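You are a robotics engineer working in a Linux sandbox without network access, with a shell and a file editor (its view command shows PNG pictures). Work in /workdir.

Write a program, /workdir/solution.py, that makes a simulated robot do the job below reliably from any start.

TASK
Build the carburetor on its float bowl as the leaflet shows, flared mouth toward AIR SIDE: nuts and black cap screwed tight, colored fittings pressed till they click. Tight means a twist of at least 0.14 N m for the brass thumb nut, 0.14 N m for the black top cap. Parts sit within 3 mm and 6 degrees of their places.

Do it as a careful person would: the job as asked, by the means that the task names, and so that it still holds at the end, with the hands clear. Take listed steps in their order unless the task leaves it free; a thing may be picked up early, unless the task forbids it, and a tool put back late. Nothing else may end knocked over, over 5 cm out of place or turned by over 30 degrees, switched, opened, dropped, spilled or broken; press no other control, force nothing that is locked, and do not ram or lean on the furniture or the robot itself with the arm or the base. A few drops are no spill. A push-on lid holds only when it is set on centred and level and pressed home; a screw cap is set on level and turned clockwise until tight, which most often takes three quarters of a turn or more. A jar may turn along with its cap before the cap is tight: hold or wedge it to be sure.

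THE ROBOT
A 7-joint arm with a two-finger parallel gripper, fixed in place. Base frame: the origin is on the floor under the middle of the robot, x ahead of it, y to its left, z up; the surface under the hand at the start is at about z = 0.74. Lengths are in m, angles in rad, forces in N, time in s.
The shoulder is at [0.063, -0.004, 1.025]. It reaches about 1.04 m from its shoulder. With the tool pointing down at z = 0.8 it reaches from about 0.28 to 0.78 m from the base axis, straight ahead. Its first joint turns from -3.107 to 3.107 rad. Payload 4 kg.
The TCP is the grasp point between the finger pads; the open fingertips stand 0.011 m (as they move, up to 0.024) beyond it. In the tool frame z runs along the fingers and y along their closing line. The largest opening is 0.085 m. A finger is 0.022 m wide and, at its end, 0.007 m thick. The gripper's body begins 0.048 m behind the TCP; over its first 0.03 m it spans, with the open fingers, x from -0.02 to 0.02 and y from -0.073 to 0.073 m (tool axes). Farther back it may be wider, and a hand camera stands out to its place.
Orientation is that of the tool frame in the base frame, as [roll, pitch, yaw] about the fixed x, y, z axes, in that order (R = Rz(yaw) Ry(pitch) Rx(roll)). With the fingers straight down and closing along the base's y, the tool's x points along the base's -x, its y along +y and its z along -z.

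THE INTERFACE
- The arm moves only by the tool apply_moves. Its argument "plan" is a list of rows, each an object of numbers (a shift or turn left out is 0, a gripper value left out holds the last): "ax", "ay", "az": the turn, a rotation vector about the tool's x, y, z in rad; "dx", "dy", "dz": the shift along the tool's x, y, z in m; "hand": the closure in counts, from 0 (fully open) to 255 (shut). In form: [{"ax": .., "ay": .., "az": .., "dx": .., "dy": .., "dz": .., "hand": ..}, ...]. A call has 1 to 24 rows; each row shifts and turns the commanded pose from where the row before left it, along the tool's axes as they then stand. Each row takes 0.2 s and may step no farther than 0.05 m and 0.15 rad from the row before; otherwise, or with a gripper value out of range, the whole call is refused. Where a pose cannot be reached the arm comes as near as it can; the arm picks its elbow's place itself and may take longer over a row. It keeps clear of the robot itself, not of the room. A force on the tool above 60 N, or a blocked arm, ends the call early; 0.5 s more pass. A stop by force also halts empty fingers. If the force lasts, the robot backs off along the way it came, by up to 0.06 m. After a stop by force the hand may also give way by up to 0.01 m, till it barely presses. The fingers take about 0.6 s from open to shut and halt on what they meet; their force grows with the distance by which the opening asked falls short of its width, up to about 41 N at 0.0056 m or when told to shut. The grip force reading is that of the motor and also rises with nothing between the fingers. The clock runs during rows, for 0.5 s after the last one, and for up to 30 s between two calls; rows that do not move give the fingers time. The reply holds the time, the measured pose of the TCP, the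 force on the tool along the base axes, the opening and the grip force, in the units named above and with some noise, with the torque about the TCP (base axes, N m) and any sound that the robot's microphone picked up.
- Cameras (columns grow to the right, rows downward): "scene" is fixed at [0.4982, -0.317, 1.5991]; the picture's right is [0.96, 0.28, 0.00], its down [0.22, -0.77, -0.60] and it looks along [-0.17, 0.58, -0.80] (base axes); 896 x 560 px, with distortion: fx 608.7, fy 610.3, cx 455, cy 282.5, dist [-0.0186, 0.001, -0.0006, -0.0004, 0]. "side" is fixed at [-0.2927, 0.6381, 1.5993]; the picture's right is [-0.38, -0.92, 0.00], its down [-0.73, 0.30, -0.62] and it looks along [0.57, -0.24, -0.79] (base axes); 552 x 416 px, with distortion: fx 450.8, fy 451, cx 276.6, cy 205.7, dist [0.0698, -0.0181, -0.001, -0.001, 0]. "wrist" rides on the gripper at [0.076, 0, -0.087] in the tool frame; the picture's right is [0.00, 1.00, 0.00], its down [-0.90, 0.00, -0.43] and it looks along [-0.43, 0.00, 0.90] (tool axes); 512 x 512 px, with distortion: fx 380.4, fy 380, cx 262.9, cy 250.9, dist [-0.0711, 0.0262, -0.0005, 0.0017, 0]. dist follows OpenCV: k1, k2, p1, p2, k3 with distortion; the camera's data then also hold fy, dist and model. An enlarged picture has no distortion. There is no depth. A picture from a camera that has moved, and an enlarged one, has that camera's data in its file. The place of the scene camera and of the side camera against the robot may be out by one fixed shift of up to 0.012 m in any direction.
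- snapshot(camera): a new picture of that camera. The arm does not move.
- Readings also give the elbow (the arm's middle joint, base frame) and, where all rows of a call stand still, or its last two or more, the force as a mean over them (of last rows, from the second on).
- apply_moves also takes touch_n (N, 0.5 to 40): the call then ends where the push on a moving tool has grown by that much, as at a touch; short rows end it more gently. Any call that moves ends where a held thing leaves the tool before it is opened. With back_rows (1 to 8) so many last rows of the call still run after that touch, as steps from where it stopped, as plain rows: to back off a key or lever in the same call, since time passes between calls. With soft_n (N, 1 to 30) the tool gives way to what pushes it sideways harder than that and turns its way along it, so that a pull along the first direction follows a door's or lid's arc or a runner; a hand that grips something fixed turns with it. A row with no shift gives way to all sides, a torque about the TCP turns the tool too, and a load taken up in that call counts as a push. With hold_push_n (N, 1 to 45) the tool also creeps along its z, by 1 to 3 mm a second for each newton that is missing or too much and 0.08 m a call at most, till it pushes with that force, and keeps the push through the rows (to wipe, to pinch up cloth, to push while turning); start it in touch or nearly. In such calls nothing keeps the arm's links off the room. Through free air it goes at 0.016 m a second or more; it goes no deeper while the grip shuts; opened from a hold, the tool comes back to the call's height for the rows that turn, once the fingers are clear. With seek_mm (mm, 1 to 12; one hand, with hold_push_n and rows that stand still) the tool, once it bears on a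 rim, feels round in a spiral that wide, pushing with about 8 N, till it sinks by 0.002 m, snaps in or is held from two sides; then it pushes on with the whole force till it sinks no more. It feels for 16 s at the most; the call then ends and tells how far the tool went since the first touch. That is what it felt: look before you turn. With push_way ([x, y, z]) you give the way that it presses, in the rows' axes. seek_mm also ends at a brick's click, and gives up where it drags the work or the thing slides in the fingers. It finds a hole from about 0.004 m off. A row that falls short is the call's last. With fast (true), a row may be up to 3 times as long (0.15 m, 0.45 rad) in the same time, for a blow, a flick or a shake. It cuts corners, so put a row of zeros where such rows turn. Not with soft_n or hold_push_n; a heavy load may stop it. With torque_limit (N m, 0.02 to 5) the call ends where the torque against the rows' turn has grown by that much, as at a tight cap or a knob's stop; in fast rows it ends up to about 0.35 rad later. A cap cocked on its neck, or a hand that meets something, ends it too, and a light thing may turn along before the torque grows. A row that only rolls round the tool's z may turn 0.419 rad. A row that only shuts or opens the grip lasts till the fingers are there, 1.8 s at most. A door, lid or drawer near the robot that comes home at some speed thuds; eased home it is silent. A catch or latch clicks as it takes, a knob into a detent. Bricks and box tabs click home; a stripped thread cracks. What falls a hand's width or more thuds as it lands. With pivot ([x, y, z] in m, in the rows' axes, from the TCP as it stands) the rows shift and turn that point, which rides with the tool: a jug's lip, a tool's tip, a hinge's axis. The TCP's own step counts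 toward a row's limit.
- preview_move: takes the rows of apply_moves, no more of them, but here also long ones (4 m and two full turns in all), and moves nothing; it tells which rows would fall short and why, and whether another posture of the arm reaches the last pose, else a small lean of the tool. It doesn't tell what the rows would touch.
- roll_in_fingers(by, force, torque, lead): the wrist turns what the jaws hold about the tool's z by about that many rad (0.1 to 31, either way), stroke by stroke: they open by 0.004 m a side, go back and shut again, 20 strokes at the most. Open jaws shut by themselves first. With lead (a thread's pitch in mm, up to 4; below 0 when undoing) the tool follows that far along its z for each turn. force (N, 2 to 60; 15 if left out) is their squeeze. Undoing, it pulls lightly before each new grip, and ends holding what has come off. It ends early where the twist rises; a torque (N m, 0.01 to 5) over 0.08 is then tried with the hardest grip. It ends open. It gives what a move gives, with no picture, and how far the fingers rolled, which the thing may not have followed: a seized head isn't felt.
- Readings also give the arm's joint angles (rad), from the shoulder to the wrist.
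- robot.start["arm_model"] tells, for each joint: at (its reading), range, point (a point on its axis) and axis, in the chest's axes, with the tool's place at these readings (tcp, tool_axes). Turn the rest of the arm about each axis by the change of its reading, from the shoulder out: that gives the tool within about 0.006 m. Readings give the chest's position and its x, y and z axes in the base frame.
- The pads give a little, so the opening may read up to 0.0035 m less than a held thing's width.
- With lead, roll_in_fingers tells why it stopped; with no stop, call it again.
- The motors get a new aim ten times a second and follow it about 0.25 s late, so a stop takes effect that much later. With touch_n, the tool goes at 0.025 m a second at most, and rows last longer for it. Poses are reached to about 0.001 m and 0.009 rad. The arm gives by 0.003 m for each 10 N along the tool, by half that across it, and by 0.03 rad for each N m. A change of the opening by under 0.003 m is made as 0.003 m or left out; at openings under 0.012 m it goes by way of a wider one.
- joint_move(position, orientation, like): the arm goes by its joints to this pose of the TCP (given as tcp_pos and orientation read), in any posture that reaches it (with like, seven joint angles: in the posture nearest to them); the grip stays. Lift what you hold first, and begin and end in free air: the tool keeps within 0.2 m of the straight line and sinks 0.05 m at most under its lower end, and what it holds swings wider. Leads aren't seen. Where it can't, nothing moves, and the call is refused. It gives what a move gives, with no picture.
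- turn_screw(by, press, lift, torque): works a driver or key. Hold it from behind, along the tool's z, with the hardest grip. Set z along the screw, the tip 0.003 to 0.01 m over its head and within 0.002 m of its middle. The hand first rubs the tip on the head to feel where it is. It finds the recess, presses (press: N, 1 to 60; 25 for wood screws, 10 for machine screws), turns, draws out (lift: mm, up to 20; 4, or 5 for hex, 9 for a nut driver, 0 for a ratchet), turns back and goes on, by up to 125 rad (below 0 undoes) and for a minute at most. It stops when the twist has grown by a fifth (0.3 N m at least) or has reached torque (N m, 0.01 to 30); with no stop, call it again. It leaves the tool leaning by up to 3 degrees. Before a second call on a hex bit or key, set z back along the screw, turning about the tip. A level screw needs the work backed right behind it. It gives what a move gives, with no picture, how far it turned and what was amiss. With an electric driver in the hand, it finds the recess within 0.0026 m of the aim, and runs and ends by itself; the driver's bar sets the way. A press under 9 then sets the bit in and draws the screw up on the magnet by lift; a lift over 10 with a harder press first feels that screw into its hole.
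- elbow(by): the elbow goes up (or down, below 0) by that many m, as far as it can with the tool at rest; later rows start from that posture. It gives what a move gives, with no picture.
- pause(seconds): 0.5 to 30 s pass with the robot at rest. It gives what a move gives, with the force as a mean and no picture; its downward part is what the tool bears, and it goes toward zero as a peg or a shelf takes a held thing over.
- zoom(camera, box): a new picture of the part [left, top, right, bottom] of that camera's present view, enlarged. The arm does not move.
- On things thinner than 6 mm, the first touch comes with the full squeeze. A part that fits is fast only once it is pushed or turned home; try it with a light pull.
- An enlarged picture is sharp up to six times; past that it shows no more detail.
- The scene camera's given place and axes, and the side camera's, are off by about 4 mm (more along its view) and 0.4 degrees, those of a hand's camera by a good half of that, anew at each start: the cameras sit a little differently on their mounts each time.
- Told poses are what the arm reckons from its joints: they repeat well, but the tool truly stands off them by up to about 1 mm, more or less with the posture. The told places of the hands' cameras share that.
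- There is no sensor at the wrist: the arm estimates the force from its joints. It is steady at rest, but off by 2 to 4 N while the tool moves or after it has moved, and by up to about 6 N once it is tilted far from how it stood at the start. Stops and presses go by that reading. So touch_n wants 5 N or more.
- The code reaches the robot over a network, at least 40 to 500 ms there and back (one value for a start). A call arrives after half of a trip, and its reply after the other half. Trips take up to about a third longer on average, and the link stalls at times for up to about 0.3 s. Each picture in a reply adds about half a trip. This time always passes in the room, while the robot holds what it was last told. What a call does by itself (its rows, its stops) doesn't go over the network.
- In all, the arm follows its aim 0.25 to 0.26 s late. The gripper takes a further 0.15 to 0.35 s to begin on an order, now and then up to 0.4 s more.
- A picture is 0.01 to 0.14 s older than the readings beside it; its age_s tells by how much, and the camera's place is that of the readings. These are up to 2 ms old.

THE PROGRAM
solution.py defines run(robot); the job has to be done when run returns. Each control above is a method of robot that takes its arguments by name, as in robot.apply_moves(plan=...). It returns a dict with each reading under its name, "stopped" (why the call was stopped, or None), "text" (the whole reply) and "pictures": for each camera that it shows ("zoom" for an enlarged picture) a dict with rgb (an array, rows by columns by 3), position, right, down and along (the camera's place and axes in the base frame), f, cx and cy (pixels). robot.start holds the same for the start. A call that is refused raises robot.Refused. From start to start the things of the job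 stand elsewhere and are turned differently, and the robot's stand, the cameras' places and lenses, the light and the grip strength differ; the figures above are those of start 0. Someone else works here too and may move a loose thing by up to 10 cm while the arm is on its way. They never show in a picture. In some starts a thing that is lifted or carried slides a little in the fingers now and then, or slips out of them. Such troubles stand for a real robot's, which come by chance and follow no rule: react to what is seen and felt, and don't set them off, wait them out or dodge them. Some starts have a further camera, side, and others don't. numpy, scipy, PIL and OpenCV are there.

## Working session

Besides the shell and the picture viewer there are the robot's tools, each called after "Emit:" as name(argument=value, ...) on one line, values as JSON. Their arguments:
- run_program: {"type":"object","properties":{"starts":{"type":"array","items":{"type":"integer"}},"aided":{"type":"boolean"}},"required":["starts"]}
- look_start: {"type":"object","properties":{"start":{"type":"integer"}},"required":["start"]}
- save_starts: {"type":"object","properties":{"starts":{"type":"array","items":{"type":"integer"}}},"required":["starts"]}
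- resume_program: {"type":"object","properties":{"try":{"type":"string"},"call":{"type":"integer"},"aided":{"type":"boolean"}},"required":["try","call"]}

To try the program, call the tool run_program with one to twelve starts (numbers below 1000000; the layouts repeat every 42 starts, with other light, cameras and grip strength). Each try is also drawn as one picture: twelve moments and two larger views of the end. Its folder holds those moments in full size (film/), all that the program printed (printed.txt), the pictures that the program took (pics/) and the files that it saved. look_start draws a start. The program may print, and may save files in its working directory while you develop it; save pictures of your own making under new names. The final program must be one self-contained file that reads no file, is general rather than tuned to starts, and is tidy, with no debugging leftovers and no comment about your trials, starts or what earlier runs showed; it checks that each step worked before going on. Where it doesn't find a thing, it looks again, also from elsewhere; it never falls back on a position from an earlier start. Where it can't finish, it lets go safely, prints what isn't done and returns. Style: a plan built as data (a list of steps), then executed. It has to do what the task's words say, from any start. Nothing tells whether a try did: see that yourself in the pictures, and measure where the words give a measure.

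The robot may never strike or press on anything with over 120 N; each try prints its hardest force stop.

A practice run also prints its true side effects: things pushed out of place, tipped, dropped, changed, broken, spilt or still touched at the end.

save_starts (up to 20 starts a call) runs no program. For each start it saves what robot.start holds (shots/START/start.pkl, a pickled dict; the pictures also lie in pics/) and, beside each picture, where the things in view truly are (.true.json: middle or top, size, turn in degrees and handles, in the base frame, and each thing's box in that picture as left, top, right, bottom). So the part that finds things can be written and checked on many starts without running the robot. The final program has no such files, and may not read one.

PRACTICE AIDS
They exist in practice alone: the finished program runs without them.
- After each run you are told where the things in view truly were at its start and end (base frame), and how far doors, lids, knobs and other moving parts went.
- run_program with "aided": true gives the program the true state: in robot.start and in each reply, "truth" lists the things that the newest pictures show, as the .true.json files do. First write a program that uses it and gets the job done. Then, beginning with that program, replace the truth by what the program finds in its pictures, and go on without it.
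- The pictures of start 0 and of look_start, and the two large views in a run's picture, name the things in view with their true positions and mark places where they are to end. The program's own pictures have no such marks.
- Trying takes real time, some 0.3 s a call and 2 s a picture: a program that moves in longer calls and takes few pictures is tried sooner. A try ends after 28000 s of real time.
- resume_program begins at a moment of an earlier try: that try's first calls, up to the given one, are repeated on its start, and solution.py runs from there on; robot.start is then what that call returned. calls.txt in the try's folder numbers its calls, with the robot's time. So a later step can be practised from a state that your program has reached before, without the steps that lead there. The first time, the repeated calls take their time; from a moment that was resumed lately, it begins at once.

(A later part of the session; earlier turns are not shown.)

```bash
cd /workdir; cat dev/src/60_planner.py
```

```text
# ------------------------------------------------------- grasps and free ways

HOVER, SPARE = 65 * MM, 11 * MM
MARGINS = (5 * MM, 2.5 * MM, 0.8 * MM)
AROUND = np.array([turned(Z, k * 15 * DEG) for k in range(24)])


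def raised(T, height):
    return shift(height * Z) @ T


def backed(T, distance):
    return T @ shift(-distance * Z)


def lowest(shape, T):
    return put(T, shape.corners)[:, 2].min()


class Space:
    """What the hand has to keep clear of."""

    def __init__(self, scene, without=None):
        self.table = scene.table
        skins = [put(thing.pose, thing.kind.shape.skin) for thing in scene.others(without)]
        self.points = np.vstack([scene.clutter, *skins]).astype(np.float32)

    def gap(self, T, hand, enough):
        """The least distance between the hand at this pose and the things, up to enough."""
        corners = put(T, hand.corners)
        low, high = (corners.min(0) - enough).astype(np.float32), (corners.max(0) + enough).astype(np.float32)
        near = self.points[self.points[:, 2] > low[2]]
        for k in (0, 1):
            near = near[(near[:, k] > low[k]) & (near[:, k] < high[k])]
        near = put(inv(T), near)
        near = near[((near > hand.corners.min(0) - enough) & (near < hand.corners.max(0) + enough)).all(1)]
        for low, high, _ in hand.blocks if len(near) else ():
            enough = min(enough, norm(np.maximum(np.maximum(low - near, near - high), 0)).min())
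        return enough

    def clear(self, poses, hand, margin):
        return all(lowest(hand, T) > self.table + 0.8 * MM and self.gap(T, hand, margin) >= margin for T in poses)


@dataclass
class Grasp:
    """The tool's pose in a part's frame. Grasps with the same key differ by a turn about a round part's axis only."""
    pose: np.ndarray
    width: float
    lean: float
    cost: float
    key: tuple


@cache
def grasps_of(kind):
    grasps = []
    for grip in kind.grips:
        first, last = grip.zone
        stretch = np.linspace(first, last, 41)
        lines = [level(k * 15 * DEG) for k in range(24)] if grip.across is None else [grip.across, -grip.across]
        for lean, height, past in product(range(-180, 180, 15), np.arange(first - 5, last + 6, 1.5), (-2.5, -1.2, 0, 2.5, 4, 6)):
            sin, cos = np.sin(lean * DEG), np.cos(lean * DEG)
            if past and abs(sin) < 0.6:
                continue
            behind_tip, aside = (stretch - height) * cos + past, (stretch - height) * sin
            covered = (behind_tip > 1.2) & (behind_tip < 36) & (abs(aside) < 10)
            bite = covered.mean() * (last - first)
            if bite < 0.5 * grip.bite or bite > grip.bite + 12:
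                continue
            cost = 1.5 * max(1 - bite / grip.bite, 0) + 0.03 * max(bite - grip.bite, 0) + 0.3 * (grip is not kind.grips[0])
            cost += 0.5 * max(1 - behind_tip[covered].mean() / 4, 0)
            if abs(sin) > 0.6:
                cost += 0.02 * abs(stretch[covered].mean() - np.clip(kind.shape.middle[2] / MM, first, last))
            for number, line in enumerate(lines):
                along = sin * np.cross(line, Z) - cos * Z
                point = height * MM * Z + (past * MM - fingertip(grip.width * MM)) * along
                key = (grip.width, lean, height, past, number if kind.sides == 1 else 0)
                grasps.append(Grasp(pose(np.c_[np.cross(line, along), line, along], point), grip.width * MM, abs(lean), cost, key))
    length = 2 * kind.shape.middle[2]
    for along, line, past in product(AROUND[:, :3, 0], (Z, -Z), (0, 2, 4, 6)) if kind.sides == 0 else ():
        point = length / 2 * Z + (past * MM - fingertip(length)) * along
        grasps.append(Grasp(pose(np.c_[np.cross(line, along), line, along], point), length, 90, 1.4 - 0.15 * past, ("ends", past, line[2])))
    return grasps


def squared(thing):
    """The same thing in the frame that suits planning: the upper end up if both are alike, y level if it is round."""
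    T, kind = thing.pose, thing.kind
    if kind.reversible and T[2, 2] < -0.3:
        T = reversed_pose(kind, T)
    if kind.sides == 0 and abs(T[2, 2]) < 0.9:
        side = unit(np.cross(Z, T[:3, 2]))
        T = pose(np.c_[np.cross(side, T[:3, 2]), side, T[:3, 2]], T[:3, 3])
    return T


def reversed_pose(kind, T):
    return T @ shift(2 * kind.shape.middle[2] * Z) @ turned(X, np.pi)


@dataclass
class Place:
    """Poses that would all do for a part; the rest is as in Step, but in m."""
    poses: np.ndarray
    entry: float = 0
    stop: float = 0
    drop: float = 0
    lean: float = 180
    screwed: bool = False
    onto: Thing = None


class Planner:
    def __init__(self, arm, scene):
        self.arm, self.scene = arm, scene

    def seat(self, step):
        onto = self.scene.the(step.onto)
        poses = onto.pose @ shift(np.array(step.seat) * MM) @ AROUND[::24 // (step.kind.sides or 24)]
        return Place(poses, step.entry * MM, step.stop * MM, step.drop * MM, step.lean, step.way == "screw", onto)

    def free_spots(self, thing, reach):
        """Roomy spots on the table at about this reach, the best first."""
        spots = self.scene.top[self.scene.on_table(self.scene.top, 0.06)]
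        off = abs(norm((spots - self.arm.shoulder)[:, :2]) - reach)
        spots, off = spots[off < 0.13], off[off < 0.13]
        room = cKDTree(Space(self.scene, thing).points[:, :2]).query(spots[:, :2])[0]
        order = np.argsort(0.3 * off + 0.03 * norm(spots - thing.middle) - np.minimum(room, 0.11))
        chosen = []
        for spot, free in zip(spots[order], room[order]):
            if free > thing.kind.shape.reach + 0.015 and all(norm(spot - other) > 0.08 for other in chosen):
                chosen.append(np.r_[spot[:2], self.scene.table])
        return chosen[:4]

    def leads_on(self, thing, T, places):
        """Whether a part at this pose could be taken on to one of the places with room to spare."""
        present, thing.pose = thing.pose, T
        onward = self.grasp(thing, places, MARGINS[:1])
        thing.pose = present
        return onward is not None

    def upright_places(self, thing, seat):
        """Places to stand a part up from which it can go to its seat, the best first."""
        kind, rack, places = thing.kind, self.scene.the(RACK), []
        for number in (1, 2, 3) if 0 < kind.peg < 20 else (0,) if kind.peg else ():
            hole = self.scene.hole(number)
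            if all(norm((other.middle - hole)[:2]) > 15 * MM for other in self.scene.things if other is not rack):
                places.append(Place(shift(hole - kind.peg * MM * Z) @ AROUND, kind.peg * MM, drop=0.5 * kind.peg * MM, onto=rack))
        for spot in self.free_spots(thing, 0.52) if UPRIGHT in kind.tilts else ():
            facing = shift(spot) @ turned(Z, self.arm.outward(spot)) @ AROUND @ kind.rests[0]
            places += [Place(facing, drop=MM)] if kind.sides == 0 else [Place(T[None]) for T in facing[::6]]
        return (place for place in places if self.leads_on(thing, place.poses[0], [seat]))

    def lying_places(self, thing, seat):
        """Places to lay a part down from which it can go to its seat or be stood up."""
        rests = [rest for rest in thing.kind.rests if abs(rest[2, 2]) < 0.5]
        for rest, spot, aside in product(rests, self.free_spots(thing, 0.6), (0, -45, 45, -90, 90)):
            T = shift(spot) @ turned(Z, self.arm.outward(spot) + np.pi + aside * DEG - heading_of(rest[:3, 2])) @ rest
            if self.leads_on(thing, T, chain([seat], self.upright_places(thing, seat))):
                yield Place(T @ AROUND if thing.kind.sides == 0 else T[None], drop=MM)

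    def next_move(self, thing, step, aside=False):
        """The grasp and the place for a part's next move toward its seat; with aside, to a free spot only."""
        seat = self.seat(step)
        for margins in (MARGINS[:2], MARGINS[2:]):
            for places in ([] if aside else [seat], islice(self.upright_places(thing, seat), 4), islice(self.lying_places(thing, seat), 4)):
                if move := self.grasp(thing, places, margins):
                    return move
        return None

    def arc(self, T, width, space, margin, rise=0.0):
        """The longest free turn of the hand about its own axis here: its first pose and its angle."""
        middle = T @ turned(Z, self.arm.solve(T)[0][0, 6])
        angles = np.arange(-150, 151, 10) * DEG
        hand = hand_shape(width + 7 * MM)
        poses = [middle @ turned(Z, angle) for angle in angles]
        free = [reached and space.clear([P], hand, margin) and self.arm.reaches(raised(P, rise))[0]
                for P, reached in zip(poses, self.arm.reaches(poses))]
        runs = [run for run, in ndimage.find_objects(ndimage.label(free)[0])]
        if not runs:
            return T, 0
        run = max(runs, key=lambda run: run.stop - run.start)
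        return poses[run.start], angles[run.stop - 1] - angles[run.start]

    def delivery(self, place, hold, width, space, margin):
        """The part's pose at a place for this hold (the tool in the part's frame), and how far over it the hand stays clear."""
        tools = place.poses @ hold
        over = np.array([raised(T, place.entry + 15 * MM) for T in tools])
        cost = self.arm.solve(tools)[1] + self.arm.solve(over)[1] + np.where(tools[:, 2, 2] < -0.3, 0, np.inf)
        hand = hand_shape(width + 7 * MM)
        if place.screwed and np.isfinite(cost.min()):
            first, angle = self.arc(tools[cost.argmin()], width, space, margin, place.entry + 15 * MM)
            return (first @ inv(hold), 0) if angle > 35 * DEG else None
        for k in np.argsort(cost)[:np.isfinite(cost).sum()]:
            if space.clear([raised(tools[k], place.drop), over[k], backed(over[k], 30 * MM)], hand, margin):
                height = place.drop
                while height > 0 and space.clear([raised(tools[k], max(height - MM, 0))], hand, min(margin, 1.5 * MM)):
                    height = max(height - MM, 0)
                return place.poses[k], height
        return None

    def fingertips_on(self, part):
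        """The tool's pose at which the shut fingers stand on top of a part, with most room round them."""
        space, top = Space(self.scene, part), put(part.pose, part.kind.shape.top * Z)
        tools = np.array([pose(pointing(heading), top + fingertip(0) * Z) @ shift(aside * MM * Y)
                          for heading, aside in product(np.arange(0, 360, 15) * DEG, (0, -3, 3))])
        room = np.array([space.gap(raised(T, -2 * MM), hand_shape(0), 4 * MM) for T in tools])
        cost = self.arm.solve(tools)[1] + 0.1 * between(tools[:, :3, 0], self.arm.tool[:3, 0]) + (0.4 * norm(tools[:, :2, 3] - top[:2]) - room) / MM
        return tools[cost.argmin()]

    def way_out(self, thing, T):
        """The tool's poses that take a gripped part off its rest."""
        racked = thing.kind.peg and thing.pose[2, 2] > 0.9
        up = raised(T, (thing.kind.peg * bool(racked) + 10) * MM)
        return [up, backed(up, 35 * MM)]

    def grasp(self, thing, places, margins=MARGINS):
        """The best grasp with which a part can be taken and brought to one of the places, and that place; or None."""
        frames = [squared(thing)]
        if thing.kind.reversible and abs(frames[0][2, 2]) < 0.3:
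            frames.append(squared(Thing(thing.kind, reversed_pose(thing.kind, frames[0]))))
        options = [(frame, grasp) for frame in frames for grasp in grasps_of(thing.kind)]
        tools = np.array([frame @ grasp.pose for frame, grasp in options])
        kept = np.flatnonzero((tools[:, 2, 2] < -0.4) & (abs(tools[:, 2, 1]) < 0.52))
        tools, lean = tools[kept], np.arccos(-tools[kept, 2, 2].clip(-1, 1))
        cost = np.array([options[k][1].cost for k in kept]) + 0.5 * lean ** 2 + 0.3 * (lean > 0.1) + 2.5 * abs(tools[:, 2, 1])
        cost += self.arm.solve(tools)[1]
        cost[~self.arm.reaches(tools @ shift(-HOVER * Z))] = np.inf
        for width in {grasp.width for _, grasp in options}:
            tips = np.vstack([hand_shape(width).corners, hand_shape(width + SPARE).corners])
            low = (tools[:, 2, :3] @ tips.T).min(1) + tools[:, 2, 3] < self.scene.table + 0.8 * MM
            cost[low & np.array([options[k][1].width == width for k in kept])] = np.inf
        around, without = Space(self.scene), Space(self.scene, thing)

        @cache
        def takes(k, margin):
            width = options[kept[k]][1].width
            out, hand = self.way_out(thing, tools[k]), hand_shape(width + SPARE)
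            return (without.clear([backed(tools[k], back * HOVER) for back in (0, 0.25, 0.6, 1)] + out, hand, margin)
                    and self.arm.reaches(out).all() and around.clear([tools[k]], hand, 0.8 * MM))

        order = np.argsort(cost)[:np.isfinite(cost).sum()]
        for place in places if any(takes(k, margins[-1]) for k in order) else ():
            for margin in margins:
                delivered = {}
                for k in order:
                    frame, grasp = options[kept[k]]
                    if grasp.lean > place.lean or delivered.get(grasp.key) is False or not takes(k, margin):
                        continue
                    delivered[grasp.key] = self.delivery(place, grasp.pose, grasp.width, without, min(margin, 2 * MM)) is not None
                    if delivered[grasp.key]:
                        thing.pose = frame
                        return grasp, place
        return None

    def route(self, goal, hand, held):
        """Poses to go by, joint by joint, so as to come to the goal without touching anything."""
        arm, space = self.arm, Space(self.scene, held)
        ends = [space.gap(T, hand, 0.03) for T in (arm.aim, goal)]

        def lifted(T, height, radius):
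            T = raised(T, max(self.scene.table + height - lowest(hand, T), 0))
            inward = -level(arm.outward(T[:3, 3]))
            T = shift(inward * max(norm((T[:3, 3] - arm.shoulder)[:2]) - radius, 0)) @ T
            return next((P for P in (shift(inward * k * 0.02) @ T for k in range(20)) if arm.reaches(P)[0]), T)

        def passes(way, margin):
            joints, costs = arm.solve([arm.aim] + way)
            if not np.isfinite(costs[1:]).all():
                return False
            for a, b in zip(joints, joints[1:]):
                for t in np.linspace(0, 1, 3 + int(abs(b - a) @ (40, 40, 0, 30, 15, 15, 7)))[1:]:
                    T = arm.forward(a + (b - a) * t)
                    near = [0.6 * gap + 0.15 * norm((T - end)[:3, 3]) for gap, end in zip(ends, (arm.aim, goal))]
                    if not space.clear([T], hand, min(margin, *near)):
                        return False
            return True

        short = norm((goal - arm.aim)[:2, 3]) < 0.1 or min(lowest(hand, arm.aim), lowest(hand, goal)) > self.scene.table + 0.09
        ways = [[goal]] if short else []
        for height, radius in ((0.1, 1), (0.16, 1), (0.16, 0.45), (0.22, 1), (0.22, 0.45), (0.36, 1), (0.36, 0.45)):
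            way = [lifted(arm.aim, height, radius), lifted(goal, height, radius), goal]
            ways.append([T for T, same in zip(way, (arm.aim, goal, None)) if same is None or norm((T - same)[:3, 3]) > 5 * MM])
        for margin, way in product((0.02, 0.008, 0.002), ways):
            if passes(way, margin):
                return way
        raise Trouble("no free way for the hand")
```

```bash
cd /workdir; cat dev/src/70_finder.py
```

```text
# ------------------------------------------------------------ finding things

SURVEY = [(0, 0), (-25, 0), (-50, 0), (-40, 1), (-15, 1), (15, 1), (40, 1), (50, 0), (25, 0)]
SEARCH_ORDER = [GASKET, BODY, CAP, FLOAT, BOOT, CHOKE, INLET, NUT, VENT, NEEDLE, SPRING, SLIDE]


def ball(point, radius):
    return point + radius * np.vstack([np.eye(3), -np.eye(3)])


class Lost(Trouble):
    """A part is not where it was."""


class Finder:
    """Moves the hand about and keeps the scene up to date."""

    def __init__(self, robot):
        self.robot, self.arm, self.scene = robot, Arm(robot), Scene()
        self.camera, self.planner = Camera(self.arm), Planner(self.arm, self.scene)
        self.held, self.hold, self.grip, self.heading = None, None, 0.0, 0.0

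    # ---- moving

    def hand(self):
        """The hand's shape, with what it holds."""
        hand = Shape()
        hand.blocks = list(hand_shape(round(max(self.arm.width, self.arm.opening), 3)).blocks)
        if self.held:
            corners = put(inv(self.hold), self.held.kind.shape.corners) / MM
            hand.block(None, corners.min(0), corners.max(0))
        return hand

    def moved(self, stopped):
        """Check a move through free air."""
        if self.held:
            self.held.pose = self.arm.tool @ inv(self.hold)
            if self.arm.width < self.grip - 5 * MM:
                part, self.held = self.held, None
                raise Lost(f"the {part.kind.name} slipped out of the fingers")
        if stopped:
            raise Trouble(f"the arm was stopped: {stopped}")

    def travel(self, goal):
        for T in self.planner.route(goal, self.hand(), self.held):
            self.moved(self.arm.go(T))

    # ---- looking

    def screens(self, thing):
        return [(other.kind.shape, other.pose) for other in self.scene.others(thing)
                if norm(other.middle - thing.middle) < 0.1 + other.kind.shape.reach]

    def views_of(self, points, count, distance):
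        """Enlarged pictures of the points, from sides that differ."""
        middle, space, hand = points.mean(0), Space(self.scene), self.hand()
        choices = list(product(np.arange(-150, 151, 30) * DEG, (-0.2, 0, 0.2, 0.445, 0.7, 0.95), (0, 0.05, 0.12)))
        tools = np.array([self.camera.gaze(middle, self.arm.outward(middle) + turn, lean, distance + more) for turn, lean, more in choices])
        rays = (tools @ self.camera.mount)[:, :3, 2]
        cost = self.arm.solve(tools)[1] + 4 * np.array(choices)[:, 2] + 0.5 * abs(between(rays, -Z) - 0.45)
        round_about = space.points - middle
        round_about = round_about[(norm(round_about) > norm(points - middle).max() + 3 * MM) & (norm(round_about) < distance)]
        cost += [3 * (norm(np.cross(round_about[round_about @ ray < 0], ray)) < 12 * MM).any() for ray in rays]
        views, fresh = [], 1 - 0.1 * between(tools[:, :3, 0], self.arm.tool[:3, 0])
        while len(views) < count and np.isfinite(cost.min()):
            k = (cost - fresh).argmin()
            cost[k] = np.inf
            if not space.clear([tools[k]], hand, 0.015):
                continue
            self.travel(tools[k])
            views.append(self.camera.look(points))
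            apart = between(rays, rays[k]) + 0.3 * between(tools[:, :3, 0], tools[k, :3, 0])
            fresh = apart if len(views) == 1 else np.minimum(fresh, apart)
        return views

    def sweep(self, aside=0.0):
        """Pictures of the whole table from high above."""
        views = []
        for turn, far in SURVEY:
            heading = self.heading + (turn + aside) * DEG
            T = self.camera.gaze(level(heading) * (0.55 + 0.25 * far) + self.scene.table * Z, heading, 0.445 + 0.3 * far, 0.5 + 0.05 * far)
            if self.scene.things:
                self.travel(T)
            else:
                self.moved(self.arm.go(T))
            views.append(self.camera.look())
        self.camera.tone = self.scene.find_table(views)
        for view in views:
            view.tone = self.camera.tone
        return views

    def fixed_views(self):
        views = [View(self.robot.snapshot(camera=name)["pictures"][name]) for name in self.robot.start["pictures"] if name != "wrist"]
        for view in views:
            view.tone = self.scene.find_table([view])
        return views

    def measure(self, thing, views, slack=4, reaches=(4, 3, 2, 1.5, 1, 0.7, 0.5)):
        """Fit a thing at rest to the views; gives the share of its edges that were met."""
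        upright = thing.kind.sides == 0 and abs(thing.pose[2, 2]) > 0.9
        tilt = 3 * bool(upright and thing.kind.peg)
        thing.pose, met = fit(thing.kind.shape, thing.pose, views, (slack, slack, 0.4, tilt, tilt, 0 if upright else 2.5 * slack),
                              screens=self.screens(thing), reaches=reaches)
        return met

    def add(self, kind, views):
        found = self.scene.spot(kind, views, self.scene.things)
        if not found:
            return None
        self.scene.things.append(found[0])
        self.measure(found[0], views, reaches=(4, 3, 2, 1.5))
        if kind is GASKET and found[0].pose[2, 3] > self.scene.table + 7 * MM and not self.scene.the(CRADLE):
            self.scene.things.append(Thing(CRADLE, raised(found[0].pose, -CRADLE_TOP * MM), loose=False))
        return found[0]

    def calibrate(self, bowl):
        """Measure the bowl, the table's height and the camera's error together; then see which side has the label."""
        views = self.views_of(bowl.corners, 7, 0.25)
        bowl.pose, met = fit(BOWL.shape, bowl.pose, views, (5, 5, 3, 0, 0, 3), mount=self.camera.error,
                             reaches=(6, 5, 4, 3, 2, 1.5, 1, 1, 0.7, 0.5, 0.5))
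        if met < 0.6:
            raise Trouble("the float bowl could not be measured")
        self.scene.table = bowl.pose[2, 3]
        shades = []
        for T in (bowl.pose, bowl.pose @ turned(Z, np.pi)):
            label, wood = (put(T, grid(xs, [-45], np.arange(7, 16, 2)) * MM) for xs in (np.arange(-28, 29), np.r_[-70:-40, 40:70]))
            facing = [view for view in views if unit(view.pose[:3, 3] - label.mean(0)) @ T[:3, 1] < -0.08]
            shade = [np.median(view.sample(view.tint[..., 2], view.pixels(label))) - np.median(view.sample(view.tint[..., 2], view.pixels(wood))) for view in facing]
            shades.append(np.median(shade) if shade else -0.3)
        if shades[1] < shades[0]:
            bowl.pose = bowl.pose @ turned(Z, np.pi)
        self.note("shades", shades)

    def note(self, *words):
        pass

    def survey(self):
        scene = self.scene
        for name, picture in self.robot.start["pictures"].items():
            if name != "wrist":
                scene.find_table([View(picture)])
        self.heading = heading_of(scene.top[norm(scene.top[:, :2]) < 0.9].mean(0))
        self.arm.slide(raised(self.arm.aim, 0.05))
        views = self.sweep()
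        fixed = self.fixed_views()
        bowl = self.add(BOWL, views)
        if not bowl:
            raise Trouble("the float bowl was not found")
        bowl.loose = False
        scene.carve([(view, 6 * MM) for view in views] + [(view, 20 * MM) for view in fixed])
        self.calibrate(bowl)
        for view in views:
            view.pose = view.told @ twist(self.camera.error)
        for _ in range(2):
            scene.things += filter(None, [scene.find_stand(views + fixed, views)])
        rack = self.add(RACK, views)
        if rack:
            rack.loose = False
            if rack.pose[:3, 0] @ bowl.pose[:3, 0] < 0:
                rack.pose = rack.pose @ turned(Z, np.pi)
        for kind in SEARCH_ORDER:
            for _ in range(sum(step.kind is kind for step in PLAN)):
                self.add(kind, views)
        scene.carve([(view, 6 * MM) for view in views] + [(view, 20 * MM) for view in fixed])

    def examine(self, thing):
        """Look at a loose part closely and mend its pose; tells whether it is there."""
        kind, others = thing.kind, self.scene.others(thing)
        views = self.views_of(ball(thing.middle, kind.shape.reach + 8 * MM), 2, 0.18 + kind.shape.reach)
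        if not views:
            return False
        poses = [thing.pose] + [guess.pose for guess in self.scene.match_at(views[0], views[0].pixels(thing.middle), kind, others)]
        poses += [swung(T, kind.shape, np.pi) for T in poses if kind.sides == 1 or kind.sides == 0 and abs(T[2, 2]) < 0.9]
        first, scores = thing.pose, []
        for T in poses:
            thing.pose = T
            met = self.measure(thing, views)
            scores.append((met * self.scene.likeness(thing, views, others), met, thing.pose))
        thing.score, _, thing.pose = max(scores, key=lambda entry: entry[0])
        self.note("examine", kind.name, [(round(float(s), 2), round(float(m), 2), round(T[2, 2], 1)) for s, m, T in scores])
        if thing.score < 0.3:
            thing.pose = first
        return thing.score >= 0.3

    def search(self, kind, views, tried):
        """Examine the likeliest places of a part in these views, but for those already tried."""
        scene, chances = self.scene, 2
        for thing in scene.spot(kind, views, scene.things):
            if chances and thing.score > 0.15 and all(norm(thing.middle - place) > 0.015 for place in tried):
                chances -= 1
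                tried.append(thing.middle)
                scene.things.append(thing)
                if self.examine(thing):
                    scene.clutter = scene.clutter[norm((scene.clutter - thing.middle)[:, :2]) > kind.shape.reach + 0.02]
                    return thing
                scene.things.remove(thing)
        return None

    def find(self, kind):
        """A loose part of this kind, measured from close by; or None."""
        known = max((thing for thing in self.scene.things if thing.kind is kind and thing.loose), key=lambda thing: thing.score, default=None)
        if known:
            if self.examine(known):
                return known
            self.scene.things.remove(known)
            below = np.r_[known.middle[:2], self.scene.table]
            if thing := self.search(kind, self.views_of(ball(below, 0.15), 2, 0.33), []):
                return thing
        tried = []
        for aside in (0, 12, -12):
            if thing := self.search(kind, self.sweep(aside), tried):
                return thing
        return None

    def confirm(self, thing):
        """Measure a part once more from where the hand is; gives the share of its edges that were met."""
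        view, before = self.camera.look(thing.corners), thing.pose
        met = self.measure(thing, [view], 1.5, (2, 1.5, 1, 0.7, 0.5))
        self.note("confirm", round(float(met), 2), (thing.middle - put(before, thing.kind.shape.middle)) / MM)
        if met < 0.4:
            thing.pose = before
            raise Lost(f"the {thing.kind.name} is no longer at its place")
        return met
```

```bash
cd /workdir; cat dev/src/80_builder.py; cat dev/mk.py dev/rl.py
```

```text
# ------------------------------------------------------------------ the work

TOUCH, HARDEST_PRESS, TIGHT = 6, 50, 0.14
FEELING_ROUND = np.vstack([np.zeros((2, 3)), 1.2 * MM * circle(Z, 5), 2.4 * MM * circle(Z, 8)])


class Builder(Finder):
    """Carries out the steps of the plan."""

    def __init__(self, robot):
        super().__init__(robot)
        self.gripped, self.plainness = None, 1.0

    def measure_hold(self, view):
        """Measure how the held part sits in the fingers, in which it may have slid down or swung."""
        part, across = self.held, view.tool[:3, 1]
        down = unit(across[2] * across - Z)
        axes, pads = np.c_[np.cross(across, down), across, down], put(view.tool, (fingertip(self.grip) - 5 * MM) * Z)
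        expected = view.tool @ inv(self.gripped)
        part.pose, met = fit(part.kind.shape, expected, [view], (0.6, 0.5, 2, 0.5, 1.2, 0.5), axes)
        needed = max(met + 0.15, 0.8 * self.plainness)
        for slid, angle in product((0, 3, 7, 12), (0, -8, 8, -20, 20)) if met < 0.8 * self.plainness else ():
            guess = shift(slid * MM * down) @ about(pads, across, angle * DEG) @ expected
            T, share = fit(part.kind.shape, guess, [view], (1.5, 0.5, 3, 1, 6, 1), axes)
            if share - 0.004 * abs(angle) > needed:
                part.pose, met, needed = T, share, share
        self.hold = inv(part.pose) @ view.tool
        change = untwist(inv(expected) @ part.pose)
        self.note("hold", round(float(met), 2), untwist(inv(view.tool) @ part.pose @ self.gripped) / np.repeat((MM, DEG), 3))
        if norm(change[:3]) > 2 * MM or norm(change[3:]) > 3 * DEG:
            self.gripped = self.hold

    def pick(self, thing, grasp):
        arm = self.arm
        arm.jaws(grasp.width + SPARE)
        self.travel(backed(thing.pose @ grasp.pose, HOVER))
        self.confirm(thing)
        self.moved(arm.slide(backed(thing.pose @ grasp.pose, 0.6 * HOVER)))
        for _ in range(2):
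            if not arm.slide(thing.pose @ grasp.pose, 3 * MM, touch_n=TOUCH):
                break
        self.plainness = self.confirm(thing)
        off = put(inv(arm.tool), thing.middle) - put(inv(grasp.pose), thing.kind.shape.middle)
        self.note("off", off / MM)
        if norm(off) > 4 * MM:
            raise Lost(f"the fingers did not get round the {thing.kind.name}")
        arm.jaws(grasp.width - thing.kind.squeeze * MM)
        if abs(arm.width - grasp.width) > 5 * MM:
            arm.jaws(grasp.width + SPARE)
            raise Lost(f"the fingers missed the {thing.kind.name}")
        self.held, self.grip = thing, arm.width
        self.hold = self.gripped = shift(grasp.pose[:3, :3] @ (off * (-1, 0, -1))) @ grasp.pose
        for T in self.planner.way_out(thing, arm.aim):
            self.moved(arm.slide(T, 6 * MM))
        self.measure_hold(self.camera.look(thing.corners))

    def line_up(self, place):
        """Bring the held part just over its place; gives its pose there, and how far over that it is to be let go."""
        part, space = self.held, Space(self.scene, self.held)
        ways = (self.planner.delivery(place, self.hold, self.grip, space, margin) for margin in (2 * MM, 0.8 * MM, 0))
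        seat, height = next(filter(None, ways), (None, None))
        if seat is None:
            raise Trouble(f"there is no room to put the {part.kind.name} in its place")
        self.travel(raised(seat @ self.hold, place.entry + 15 * MM))
        for gap in (4 * MM, 2 * MM):
            view = self.camera.look(np.vstack([part.corners, ball(seat[:3, 3] + place.entry * Z, 30 * MM)]))
            self.measure_hold(view)
            if place.onto:
                before = place.onto.pose
                met = self.measure(place.onto, [view], 0.6, (1.5, 1, 0.7, 0.5))
                seat = place.onto.pose @ inv(before) @ seat
                self.note("onto", round(float(met), 2), (seat - before @ inv(place.onto.pose) @ seat)[:3, 3] / MM)
            self.moved(self.arm.slide(raised(seat @ self.hold, place.entry + gap), 5 * MM))
        return seat, height

    def over(self, seat):
        """How far the held part is over its seat."""
        return (self.arm.tool @ inv(self.hold) - seat)[2, 3]

    def lower(self, place):
        """Bring the held part down into its place, feeling round for it if it catches; gives its pose there."""
        arm = self.arm
        seat, height = self.line_up(place)
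        for aside in FEELING_ROUND:
            self.moved(arm.slide(shift(aside) @ raised(seat @ self.hold, self.over(seat))) if aside.any() else None)
            for _ in range(2):
                arm.slide(shift(aside) @ raised(seat @ self.hold, height or -2 * MM), 1.5 * MM, touch_n=TOUCH)
                self.moved(None)
                self.note("over", self.over(seat) / MM)
                if self.over(seat) < max(height, place.stop) + 2.5 * MM:
                    return seat
            self.moved(arm.slide(raised(arm.aim, 4 * MM)))
            self.measure_hold(self.camera.look(self.held.corners))
            self.moved(arm.slide(raised(seat @ self.hold, self.over(seat))))
        raise Trouble(f"the {self.held.kind.name} does not go into its place")

    def let_go(self, T):
        arm, part = self.arm, self.held
        arm.jaws(self.grip + 8 * MM)
        part.pose, part.score, self.held = T, 1, None
        self.moved(arm.slide(backed(arm.aim, 45 * MM), 8 * MM))

    def set_aside(self):
        """Put the held part down on a free spot of the table, at rest if it can be, else as it hangs in the fingers."""
        arm, part, shape = self.arm, self.held, self.held.kind.shape
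        self.moved(arm.slide(raised(arm.aim, 0.07)))
        spots, space = self.planner.free_spots(part, 0.55), Space(self.scene, part)
        places = [Place(shift(spot) @ AROUND @ rest, drop=MM) for rest, spot in product(part.kind.rests, spots)]
        for spot in spots:
            T = pose(pointing(arm.outward(spot))) @ inv(self.hold)
            low = min(lowest(shape, T), lowest(hand_shape(self.grip + 7 * MM), T @ self.hold) - MM)
            places.append(Place((shift(spot - np.r_[put(T, shape.middle)[:2], low]) @ T)[None], drop=MM))
        for place in places:
            if self.planner.delivery(place, self.hold, self.grip, space, MM):
                return self.let_go(self.lower(place))

    def press(self, part):
        """Push a fitting home with the tips of the shut fingers, harder and harder till it clicks."""
        arm = self.arm
        arm.jaws(0)
        T = self.planner.fingertips_on(part)
        self.travel(raised(T, 15 * MM))
        idle = arm.force[2]
        arm.slide(raised(T, -3 * MM), 1.5 * MM, touch_n=TOUCH)
        for _ in range(16):
            push, off = arm.force[2] - idle, (arm.tool - T)[:3, 3]
            self.note("pressed", off / MM, arm.force, arm.sounds)
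            if self.clicked() or push > HARDEST_PRESS or norm(off[:2]) > 3 * MM or off[2] < -4 * MM:
                break
            if arm.follow([shift((*-off[:2], -3.5 * MM)) @ arm.aim]):
                break
        self.moved(arm.follow(straight(arm.aim, T, 8 * MM) + straight(T, raised(T, 45 * MM), 15 * MM)))
        return self.clicked() or push > HARDEST_PRESS

    def clicked(self):
        return any(word in str(self.arm.sounds) for word in ("snap", "click"))

    def height_of(self, part, seat, guess):
        """How far a part on its thread is over its seat."""
        aim, view = self.arm.aim, self.camera.look(put(raised(seat, guess), part.kind.shape.corners))
        fits = [fit(part.kind.shape, raised(seat, guess + off * MM), [view], (0.7, 0.7, 3, 0.3, 0.3, 0), screens=self.screens(part))
                for off in (0, 3, -3)]
        T, met = max(fits, key=lambda pair: pair[1])
        self.arm.aim = aim
        self.note("height", met, (T - seat)[:3, 3] / MM)
        return (T - seat)[2, 3]

    def twists(self):
        """Turn on by small steps; gives the torques against that, the greatest first."""
        felt = []
        for _ in range(6):
            self.arm.follow([self.arm.aim @ turned(Z, 0.7 * DEG)])
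            felt.append(self.arm.torque[2])
        self.note("felt", np.array(felt) * 100)
        return sorted(felt, reverse=True)

    def screw(self, seat, pitch):
        """Turn the held part home, stroke by stroke, till the twist is felt twice; tells whether it was."""
        arm, part, hold = self.arm, self.held, self.hold
        angle = self.planner.arc(seat @ hold, self.grip, Space(self.scene, part), 2 * MM)[1] - 5 * DEG
        travel = pitch * angle / (2 * np.pi)
        first = height = self.over(seat)
        idle, felt = None, []
        for stroke in range(int(2 * first / travel) + 16):
            start = raised(seat, max(height - travel - 1.5 * MM * (height > first - MM), -MM))
            turns = np.linspace(0, angle, 2 + int(angle / (0.3 if stroke else 0.14)))
            stopped = arm.follow([start @ turned(Z, -turn) @ hold for turn in turns], torque_limit=0.4)
            height -= travel
            if idle is not None:
                felt.append(np.mean(self.twists()[:3]) - idle)
                self.note("twist", felt[-1])
                if sum(torque > TIGHT + 0.01 for torque in felt) == 2 or len(felt) == 12:
                    break
            arm.jaws(self.grip + 7 * MM)
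            if stopped or stroke % 3 == 0 or height < MM:
                height = self.height_of(part, seat, height)
            if idle is None and height < 0.7 * MM + travel:
                idle = np.mean(self.twists())
            hold = pose(pointing(heading_of(hold[:3, 0])), hold[2, 3] * Z)
            arm.roll_back(raised(seat, height) @ hold)
            arm.jaws(0)
        return max(felt, default=0) > TIGHT

    def seated(self, part, seat):
        """Look whether a part sits in its place; if it is near by instead, mend its pose."""
        kind, views = part.kind, [self.camera.look(part.corners)]
        for more in (2 * (kind is BODY), 2):
            views += self.views_of(part.corners, more, 0.18 + kind.shape.reach) if more else []
            play = 0.7 if len(views) == 1 else 2
            fits = [fit(kind.shape, raised(seat, height * MM), views, (play, play, 3, 2 * play, 2 * play, 3 * bool(kind.sides)),
                        screens=self.screens(part)) + (height,) for height in (0, 4, 8, 14, 20)]
            T, met, _ = max(fits, key=lambda entry: entry[1] - 0.005 * entry[2])
            off = untwist(inv(seat) @ T)
            self.note("check", round(float(met), 2), off / np.repeat((MM, DEG), 3))
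            if met > 0.5 and norm(off[:3]) < 2.5 * MM and norm(off[3:]) < 5 * DEG:
                part.pose = T if kind is BODY else seat
                return True
        part.pose = T
        return False

    def mount(self, step, place):
        """Put the held part in its place and fasten it; tells whether it then sits there."""
        part, fast = self.held, True
        self.arm.sounds.clear()
        seat = self.lower(place)
        if step.way == "screw":
            fast = self.screw(seat, step.pitch * MM)
        self.let_go(seat)
        if step.way == "press":
            fast = self.clicked() or self.press(part) or self.press(part)
        part.loose = not self.seated(part, seat)
        if not fast and not part.loose:
            print(f"Not sure that this is fast: {step.name}")
        return not part.loose

    def do(self, step):
        """Bring a part to its seat, by way of other places if it has to be taken anew; after trouble, begin again."""
        part, troubles = None, 0
        for _ in range(12):
            try:
                part = part or self.find(step.kind)
                if not part:
                    break
                move = self.planner.next_move(part, step)
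                if not move:
                    raise Trouble(f"there is no room to take the {step.kind.name}")
                grasp, place = move
                self.note("grasp", grasp.key)
                self.pick(part, grasp)
                if not place.onto or place.onto.kind is not step.onto:
                    self.let_go(self.lower(place))
                elif self.mount(step, place):
                    return
                else:
                    raise Trouble(f"the {step.kind.name} does not sit in its place")
            except Trouble as trouble:
                print(f"{step.name}: {trouble}")
                self.note("trouble", trouble)
                part, troubles = None, troubles + 1
                if troubles == 5:
                    break
                self.free_hand()
        raise Trouble(f"the {step.kind.name} could not be {'mounted' if troubles == 5 or part else 'found'}")

    def free_hand(self):
        """Put down what the hand holds, and draw it back."""
        with suppress(Trouble):
            if self.held:
                self.set_aside()
        self.arm.slide(backed(self.arm.aim, 45 * MM), 10 * MM)

    def stand_clear(self):
        self.free_hand()
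        with suppress(Trouble):
            self.travel(pose(pointing(self.heading), 0.42 * level(self.heading) + (self.scene.table + 0.33) * Z))


def run(robot):
    builder, left = Builder(robot), list(PLAN)
    try:
        builder.survey()
        while left:
            builder.do(left[0])
            print(f"Done: {left.pop(0).name}")
    except (Trouble, robot.Refused) as trouble:
        print(f"Stopped: {trouble}. Not done: {'; '.join(step.name for step in left)}.")
    builder.stand_clear()
"mk.py [-r RUN STEP] [-l LAST] [-x extra.py]"
import sys,glob,base64,pickle,zlib
a=sys.argv[1:]; src=''.join(open(f).read() for f in sorted(glob.glob('/workdir/dev/src/*.py')))
state,first,last='',0,99
if '-r' in a:
    i=a.index('-r'); run=glob.glob('/workdir/runs/%s*'%a[i+1])[0]; first=int(a[i+2]) if a[i+2].isdigit() else 0; raw=open(run+('/step%02d.state'%first if a[i+2].isdigit() else '/%s.state'%a[i+2]),'rb').read(); state=base64.b64encode(raw).decode()
    print(run,'call',pickle.loads(zlib.decompress(raw))['n'])
if '-l' in a: last=int(a[a.index('-l')+1])
extra=open(a[a.index('-x')+1]).read() if '-x' in a else ''
open('/workdir/solution.py','w').write(src+'\n'+extra+open('/workdir/dev/dbg.py').read()+'SKIP = [%s]\n'%(a[a.index('-s')+1] if '-s' in a else '')+'FIRST, LAST, STATE = %d, %d, %r\n'%(first,last,state))
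"load a run: views by Tap number"
import glob,pickle,json,zlib,numpy as np,cv2,os,re
exec(''.join(open(f).read() for f in sorted(glob.glob('/workdir/dev/src/*.py'))))
np.set_printoptions(precision=2,suppress=True,linewidth=200)
KN = {k.name: k for k in list(globals().values()) if isinstance(k, Kind)}
class Run:
    def __init__(s,name):
        s.dir=glob.glob('/workdir/runs/%s*'%name)[0]; s.fits=pickle.load(open(s.dir+'/fits.pkl','rb'))
        s.js={f:json.load(open(f)) for f in glob.glob(s.dir+'/pics/*.json') if 'true' not in f and ('zoom' in f or 'wrist' in f)}
        s.poses={n:P for f in s.fits for n,P in f[5]}
        calls=[l.split() for l in open(s.dir+'/calls.txt') if l[0].isdigit()]
        txt=open(s.dir+'/log.txt').read(); logged={int(x) for x in re.findall(r'^  (\d+) ',txt,re.M)}; last=int(re.findall(r'calls (\d+)',txt)[-1])
        s.shots=[n for n in range(min(logged),last+1) if n not in logged]
        s.files=sorted(glob.glob(s.dir+'/pics/*.png'),key=lambda f:int(os.path.basename(f).split('_')[0]))
        s.files=[f for f in s.files if not os.path.basename(f).startswith('000')]; s.files=s.files[-len(s.shots):]
    def file(s,n): return s.files[s.shots.index(n)-len(s.shots)]
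    def view(s,n):
        f=s.file(n); j=json.load(open(f[:-3]+'json')); j['rgb']=cv2.imread(f)[:,:,::-1].copy(); v=View(j)
        if n in s.poses: v.pose=s.poses[n]
        return v
    def state(s,name): return pickle.loads(zlib.decompress(open(s.dir+'/'+name+'.state','rb').read()))
def overlay(v,shape,T,col=(0,255,255)):
    im=v.rgb[:,:,::-1].copy(); sp,_=shape.edges(put(inv(T),v.pose[:3,3]))
    for p in v.pixels(put(T,sp)): cv2.circle(im,tuple(np.round(p*16).astype(int).tolist()),24,col,-1,cv2.LINE_AA,4)
    return im
```

```bash
cd /workdir; cat dev/dbg.py; ls runs/024_start2 | head -30; grep -n '^#\|^==' runs/024_start2/log.txt | grep -v '!!' | cut -c1-150 | head -120
```

```text
# ======== development harness
import pickle, base64, zlib, traceback, os, time
np.set_printoptions(precision=1, suppress=True, linewidth=200)
LOG = open('log.txt', 'w')
def log(*a): print(*a, file=LOG, flush=True)
KN = {k.name: k for k in list(globals().values()) if isinstance(k, Kind)}
SN = {id(k.shape): k.name.split()[-1] if k is not CAP else 'topcap' for k in KN.values()}
class Tap:
    def __init__(s, robot, start=None, n=0): s.r = robot; s.start = start or robot.start; s.Refused = robot.Refused; s.n = n; s.truth = []; s.pics = 0
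    def __getattr__(s, name):
        def call(**kw):
            t0 = time.time()
            try: r = getattr(s.r, name)(**kw)
            except s.Refused as e: log('  - %s REFUSED %s' % (name, str(e)[:150]), np.array(kw.get('like', [])), BB.arm.joints); raise
            s.n += 1; w = WALL.setdefault(name, [0, 0, 0]); w[0] += 1; w[1] += time.time() - t0; w[2] += len(r.get('pictures') or ())
            if r.get('truth'): s.truth = r['truth']
            if name in ('zoom', 'snapshot'): return r
            o = {k: v for k, v in kw.items() if k not in ('plan', 'position', 'orientation', 'like')}
            if 'plan' in kw: o['n'] = len(kw['plan']); o.update({'hand': kw['plan'][0]['hand']} if 'hand' in kw['plan'][0] else {})
            extra = {k: v for k, v in r.items() if k not in KNOWN and not k.startswith('stopped')}
            log('  %d %s %s z=%.1f F=%s tz=%.3f w=%.1f g=%.0f %s %s' % (s.n, name[:5], o, (r['tcp_pos'][2] - .74) * 1000, np.array(r['ft_force']), r['torque'][2], r['gripper_width'] * 1000, r['grasp_force'], (r['stopped'] or '').replace('the force on the tool changed by as much as was asked','TOUCH').split('; the commanded')[0][:140], extra or ''))
            return r
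        return call
KNOWN = {'stopped', 'text', 'time', 'tcp_pos', 'orientation', 'ft_force', 'torque', 'gripper_width', 'grasp_force', 'joint angles', 'elbow', 'pictures', 'truth', 'chest position', 'chest axes', 'mean force', "joints allow a turn about the tool's z of"}
_fit, _look, _spot = fit, Camera.look, Scene.spot
FITS = []; WALL = {}; T0 = time.time()
def look(self, *a, **k):
    v = _look(self, *a, **k); v.n = TAP.n; v.truth = TAP.truth; return v
Camera.look = look
def fit(shape, T, views, *a, **k):
    R, m = _fit(shape, T, views, *a, **k)
    FITS.append((TAP.n, SN.get(id(shape)), T, R, float(m), [(getattr(v, 'n', -1), v.pose) for v in views])); return R, m
import re
Finder.note = lambda self, *w: log('#', re.sub(r'np.float\d+\(([^)]*)\)', r'\1', ' '.join('%.2f' % x if isinstance(x, (float, np.floating)) else str(x) for x in w)))
def save(b, name):
    st = dict(n=TAP.n, held=b.held and b.scene.things.index(b.held), things=[(t.kind.name, t.pose, t.score, t.loose) for t in b.scene.things], scene={k: v for k, v in vars(b.scene).items() if k != 'things'},
              cam={k: v for k, v in vars(b.camera).items() if k not in ('arm', 'first')}, arm={k: v for k, v in vars(b.arm).items() if k not in ('robot', 'reply')},
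              own={k: v for k, v in vars(b).items() if k not in ('robot', 'arm', 'scene', 'camera', 'planner', 'held') and isinstance(v, (int, float, str, np.ndarray, type(None)))},
              start={k: ({c: {q: (x[:, :, :] * 0 if q == 'rgb' else x) for q, x in p.items()} for c, p in v.items()} if k == 'pictures' else v) for k, v in TAP.start.items() if k != 'truth'})
    open(name + '.state', 'wb').write(zlib.compress(pickle.dumps(st)))
def tell(b, kind):
    B = b.scene.the(BOWL).pose
    for t in TAP.truth:
        if t['name'].split()[-1] == kind.name.split()[-1] and norm(np.array(t['centre']) - B[:3, 3]) < .2:
            log('# truth', t['name'], put(inv(B), t['centre'])[:2] / MM, 'z', [round((z - .74) * 1000) for z in t['foot_top_z']], 'tilt', t['tilt'])
_do, _survey = Builder.do, Builder.survey
def do(self, step, *a, **k):
    n = PLAN.index(step)
    if n < FIRST or n in SKIP: return
    log('==', n, step.name, 'call', TAP.n, 'cpu %.0f' % time.process_time(), 'wall %.0f' % (time.time() - T0)); save(self, 'step%02d' % n)
    if n > LAST: raise SystemError('end of test')
    try: return _do(self, step, *a, **k)
    finally: tell(self, step.kind)
def survey(self):
    global BB; BB = self
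    if not STATE:
        _survey(self); B = inv(self.scene.the(BOWL).pose)
        log('error', self.camera.error * 1000, 'table %.4f' % self.scene.table, 'clutter', len(self.scene.clutter))
        for t in self.scene.things: log('thing', t.kind.name, '%.2f' % t.score, put(B, t.middle) / MM, 'up %.1f' % t.pose[2, 2], '%.0f' % (heading_of((B @ t.pose)[:3, 0]) / DEG))
        return
    st = ST; self.scene.things = [Thing(KN[k], *r) for k, *r in st['things']]
    vars(self.scene).update(st['scene']); vars(self.camera).update(st['cam']); vars(self.arm).update(st['arm']); vars(self).update(st['own'])
    self.held = None if st.get('held') is None else self.scene.things[st['held']]
    if 'experiment' in globals(): experiment(self); raise SystemError
Builder.do, Builder.survey = do, survey
_mh = Builder.measure_hold
def measure_hold(self, view):
    _mh(self, view); p = self.held
    c = [t for t in view.truth if t['name'].split()[-1] == p.kind.name.split()[-1] and norm(np.array(t['centre']) - p.middle) < .04]
    if c:
        m = (p.corners.min(0) + p.corners.max(0)) / 2; e = (m - c[0]['centre']) / MM
        log('#   err', e, 'tilt %.0f/%.0f' % (between(p.pose[:3, 2], Z) / DEG, c[0]['tilt']), '!!' if norm(e) > 2.5 else '')
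Builder.measure_hold = measure_hold
_line_up = Builder.line_up
def line_up(self, place):
    r = _line_up(self, place); self.seat_ = r[0]; save(self, 'line%d' % TAP.n); return r
Builder.line_up = line_up
_run = run
def run(robot):
    global TAP, ST
    ST = pickle.loads(zlib.decompress(base64.b64decode(STATE))) if STATE else None
    TAP = Tap(robot, ST and ST['start'], ST['n'] if ST else 0)
    try: _run(TAP)
    except SystemError: pass
    except Exception: log(traceback.format_exc()); print(traceback.format_exc()[-300:])
    pickle.dump(FITS, open('fits.pkl', 'wb')); log('cpu %.0f' % time.process_time(), 'calls', TAP.n, 'wall %.0f' % (time.time() - T0), {k: np.round(v) for k, v in WALL.items()})
calls.txt
film
film.png
fits.pkl
line107.state
line132.state
line227.state
line58.state
log.txt
pics
printed.txt
solution.py
step00.state
step01.state
step02.state
21:# shades [-0.06843376, -0.3599937]
42:== 0 first float on its pin call 37 cpu 57 wall 159
45:# examine float [(0.72, 0.84, 1.0), (0.71, 0.83, 1.0), (0.61, 0.71, -0.0), (0.11, 0.19, 0.0)]
46:# grasp (24, 0, 14.5, 0, 0)
49:# confirm 0.92 [ 0.2 -0.4 -0.2]
52:# confirm 0.81 [-0.2 -0.1 -0.4]
53:# off [-0.2 -0.3  0.1]
57:# hold 0.73 [-0.3 -0.   1.2  0.  -1.1 -0. ]
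62:# hold 0.92 [-1.3 -0.1  0.7 -0.   1.   0. ]
63:#   err [-0.  -1.  -1.8] tilt 2/1 
64:# onto 1.00 [0.4 0.2 0.2]
66:# hold 0.89 [-1.3 -0.   0.6  0.   1.1 -0. ]
68:# onto 1.00 [-0.1  0.1  0.2]
71:# over 22.62
73:# over 22.72
75:# hold 0.87 [-1.4  0.1  0.8  0.1  1.1 -0.2]
79:# over 22.66
81:# over 22.66
83:# hold 0.83 [-1.3 -0.   0.7  0.1  1.1 -0.1]
84:#   err [-0.7 -1.2 -1.6] tilt 0/1 
88:# over 22.98
90:# over 23.08
92:# hold 0.83 [-1.3 -0.   0.6  0.   1.1 -0. ]
93:#   err [-0.7 -0.9 -2. ] tilt 0/2 
97:# over 23.03
99:# over 22.93
101:# hold 0.87 [-1.3 -0.   0.6  0.1  1.1 -0.1]
102:#   err [-1.1 -1.1 -1.7] tilt 0/1 
106:# over 13.09
109:# check 0.81 [-0.2  0.1 -0.9 -0.7 -0.3  4.2]
110:# truth black float [-15.6  -0.7] z [24, 48] tilt 0
111:== 1 second float on its pin call 85 cpu 59 wall 230
116:# examine float [(0.58, 0.68, 1.0), (0.53, 0.61, 1.0), (0.41, 0.47, -0.0), (0.12, 0.18, -0.0)]
117:# grasp (24, 0, 14.5, 0, 0)
120:# confirm 0.83 [ 0.2  0.  -0.1]
123:# confirm 0.88 [ 0.4 -0.1 -0.3]
124:# off [-0.1 -0.1 -0.5]
128:# hold 0.88 [-0.7 -0.   0.8 -0.   0.9 -0.1]
133:# hold 0.93 [-1.1 -0.1  1.3  0.   1.4 -0.1]
134:#   err [-0.9 -0.8 -1.7] tilt 0/1 
135:# onto 0.88 [-0.5 -0.1  0.2]
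137:# hold 0.94 [-1.1 -0.1  1.3  0.   1.4 -0.1]
139:# onto 0.92 [ 0.   0.3 -0.1]
142:# over 13.14
145:# check 0.83 [ 0.5 -0.4 -1.3  0.6  1.   2.3]
146:# truth black float [-15.1  -0.7] z [24, 48] tilt 0
147:# truth black float [17.4 -0.8] z [24, 48] tilt 0
148:== 2 gasket over the studs call 111 cpu 59 wall 263
151:# examine gasket [(0.61, 0.81, 1.0), (0.17, 0.32, 1.0), (0.61, 0.81, 1.0)]
152:# grasp (56, 0, -5.0, 0, 0)
155:# confirm 0.87 [ 0.1 -0.  -0.2]
158:# confirm 0.87 [ 0.2  0.2 -0.1]
159:# off [-0.3  0.   0.5]
163:# hold 0.88 [-0.  -0.1  0.2  0.1  0.  -0.1]
164:#   err [ 0.   0.2 -1.4] tilt 0/0 
168:# hold 0.93 [ 0.  -0.1  0.2  0.2 -0.1 -0.1]
169:#   err [ 0.2  0.4 -0.7] tilt 0/0 
170:# onto 0.87 [-0.1 -0.3 -0.2]
172:# hold 0.88 [-0.  -0.1  0.3  0.2 -0.1 -0.1]
173:#   err [ 0.8 -0.1 -1.2] tilt 0/0 
174:# onto 0.86 [ 0.2 -0.2 -0.1]
177:# over 4.34
179:# over 4.14
181:# hold 0.84 [-0.1 -0.1  0.4  0.2 -0.1 -0.1]
182:#   err [ 0.6 -0.4 -1.2] tilt 0/0 
185:# over 3.85
187:# over 3.75
189:# hold 0.82 [-0.1 -0.1  0.4  0.2 -0.  -0.1]
190:#   err [ 0.2  0.6 -1.3] tilt 0/0 
194:# over 4.22
196:# over 4.22
198:# hold 0.83 [-0.1 -0.1  0.4  0.2 -0.  -0.1]
199:#   err [ 0.1  0.3 -1.1] tilt 0/0 
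203:# over 3.95
205:# over 4.25
207:# hold 0.84 [-0.2 -0.   0.4  0.2  0.  -0.1]
208:#   err [-0.2  0.5 -1.9] tilt 0/0 
212:# over 4.13
214:# over 4.13
216:# hold 0.86 [-0.2 -0.   0.4  0.2  0.  -0.1]
217:#   err [ 0.2  0.  -1.6] tilt 0/0 
221:# over 4.14
223:# over 4.04
225:# hold 0.85 [-0.1 -0.1  0.4  0.2 -0.  -0.1]
226:#   err [ 0.4 -0.3 -1.5] tilt 0/0 
230:# over 3.41
232:# over 3.41
234:# hold 0.84 [-0.1 -0.   0.3  0.1  0.  -0.1]
235:#   err [ 0.4  0.6 -1.5] tilt 0/0 
239:# over 12.74
241:# over 12.24
243:# hold 0.89 [-0.1 -0.1  0.3  0.2 -0.4 -0.3]
244:#   err [-0.   0.1 -1.4] tilt 1/1 
248:# over 18.65
250:# over 11.65
252:# hold 0.90 [-0.2 -0.1  0.3  0.2 -0.3 -0.2]
253:#   err [-0.1  0.1 -1.7] tilt 0/0 
257:# over 9.59
259:# over 3.99
261:# hold 0.82 [-0.3 -0.   0.4  0.2 -0.3 -0.2]
262:#   err [-0.2  0.1 -1.9] tilt 0/0 
266:# over 3.70
268:# over 3.60
270:# hold 0.82 [-0.4 -0.   0.4  0.2 -0.1 -0.3]
271:#   err [-0.2 -0.3 -2. ] tilt 0/0 
275:# over 4.27
277:# over 4.58
279:# hold 0.83 [-0.3 -0.   0.4  0.2 -0.3 -0.3]
280:#   err [ 0.4  0.3 -1.5] tilt 0/0 
284:# over 5.21
286:# over 3.90
288:# hold 0.84 [-0.3 -0.   0.4  0.3 -0.2 -0.2]
289:#   err [ 0.   0.3 -1.9] tilt 0/0 
293:# over 4.00
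295:# over 4.00
297:# hold 0.81 [-0.2 -0.1  0.4  0.2 -0.4 -0.3]
298:#   err [ 0.3 -0.3 -1.8] tilt 1/1 
302:# over 3.82
304:# over 4.42
306:# hold 0.81 [-0.2 -0.1  0.4  0.2 -0.5 -0.2]
```

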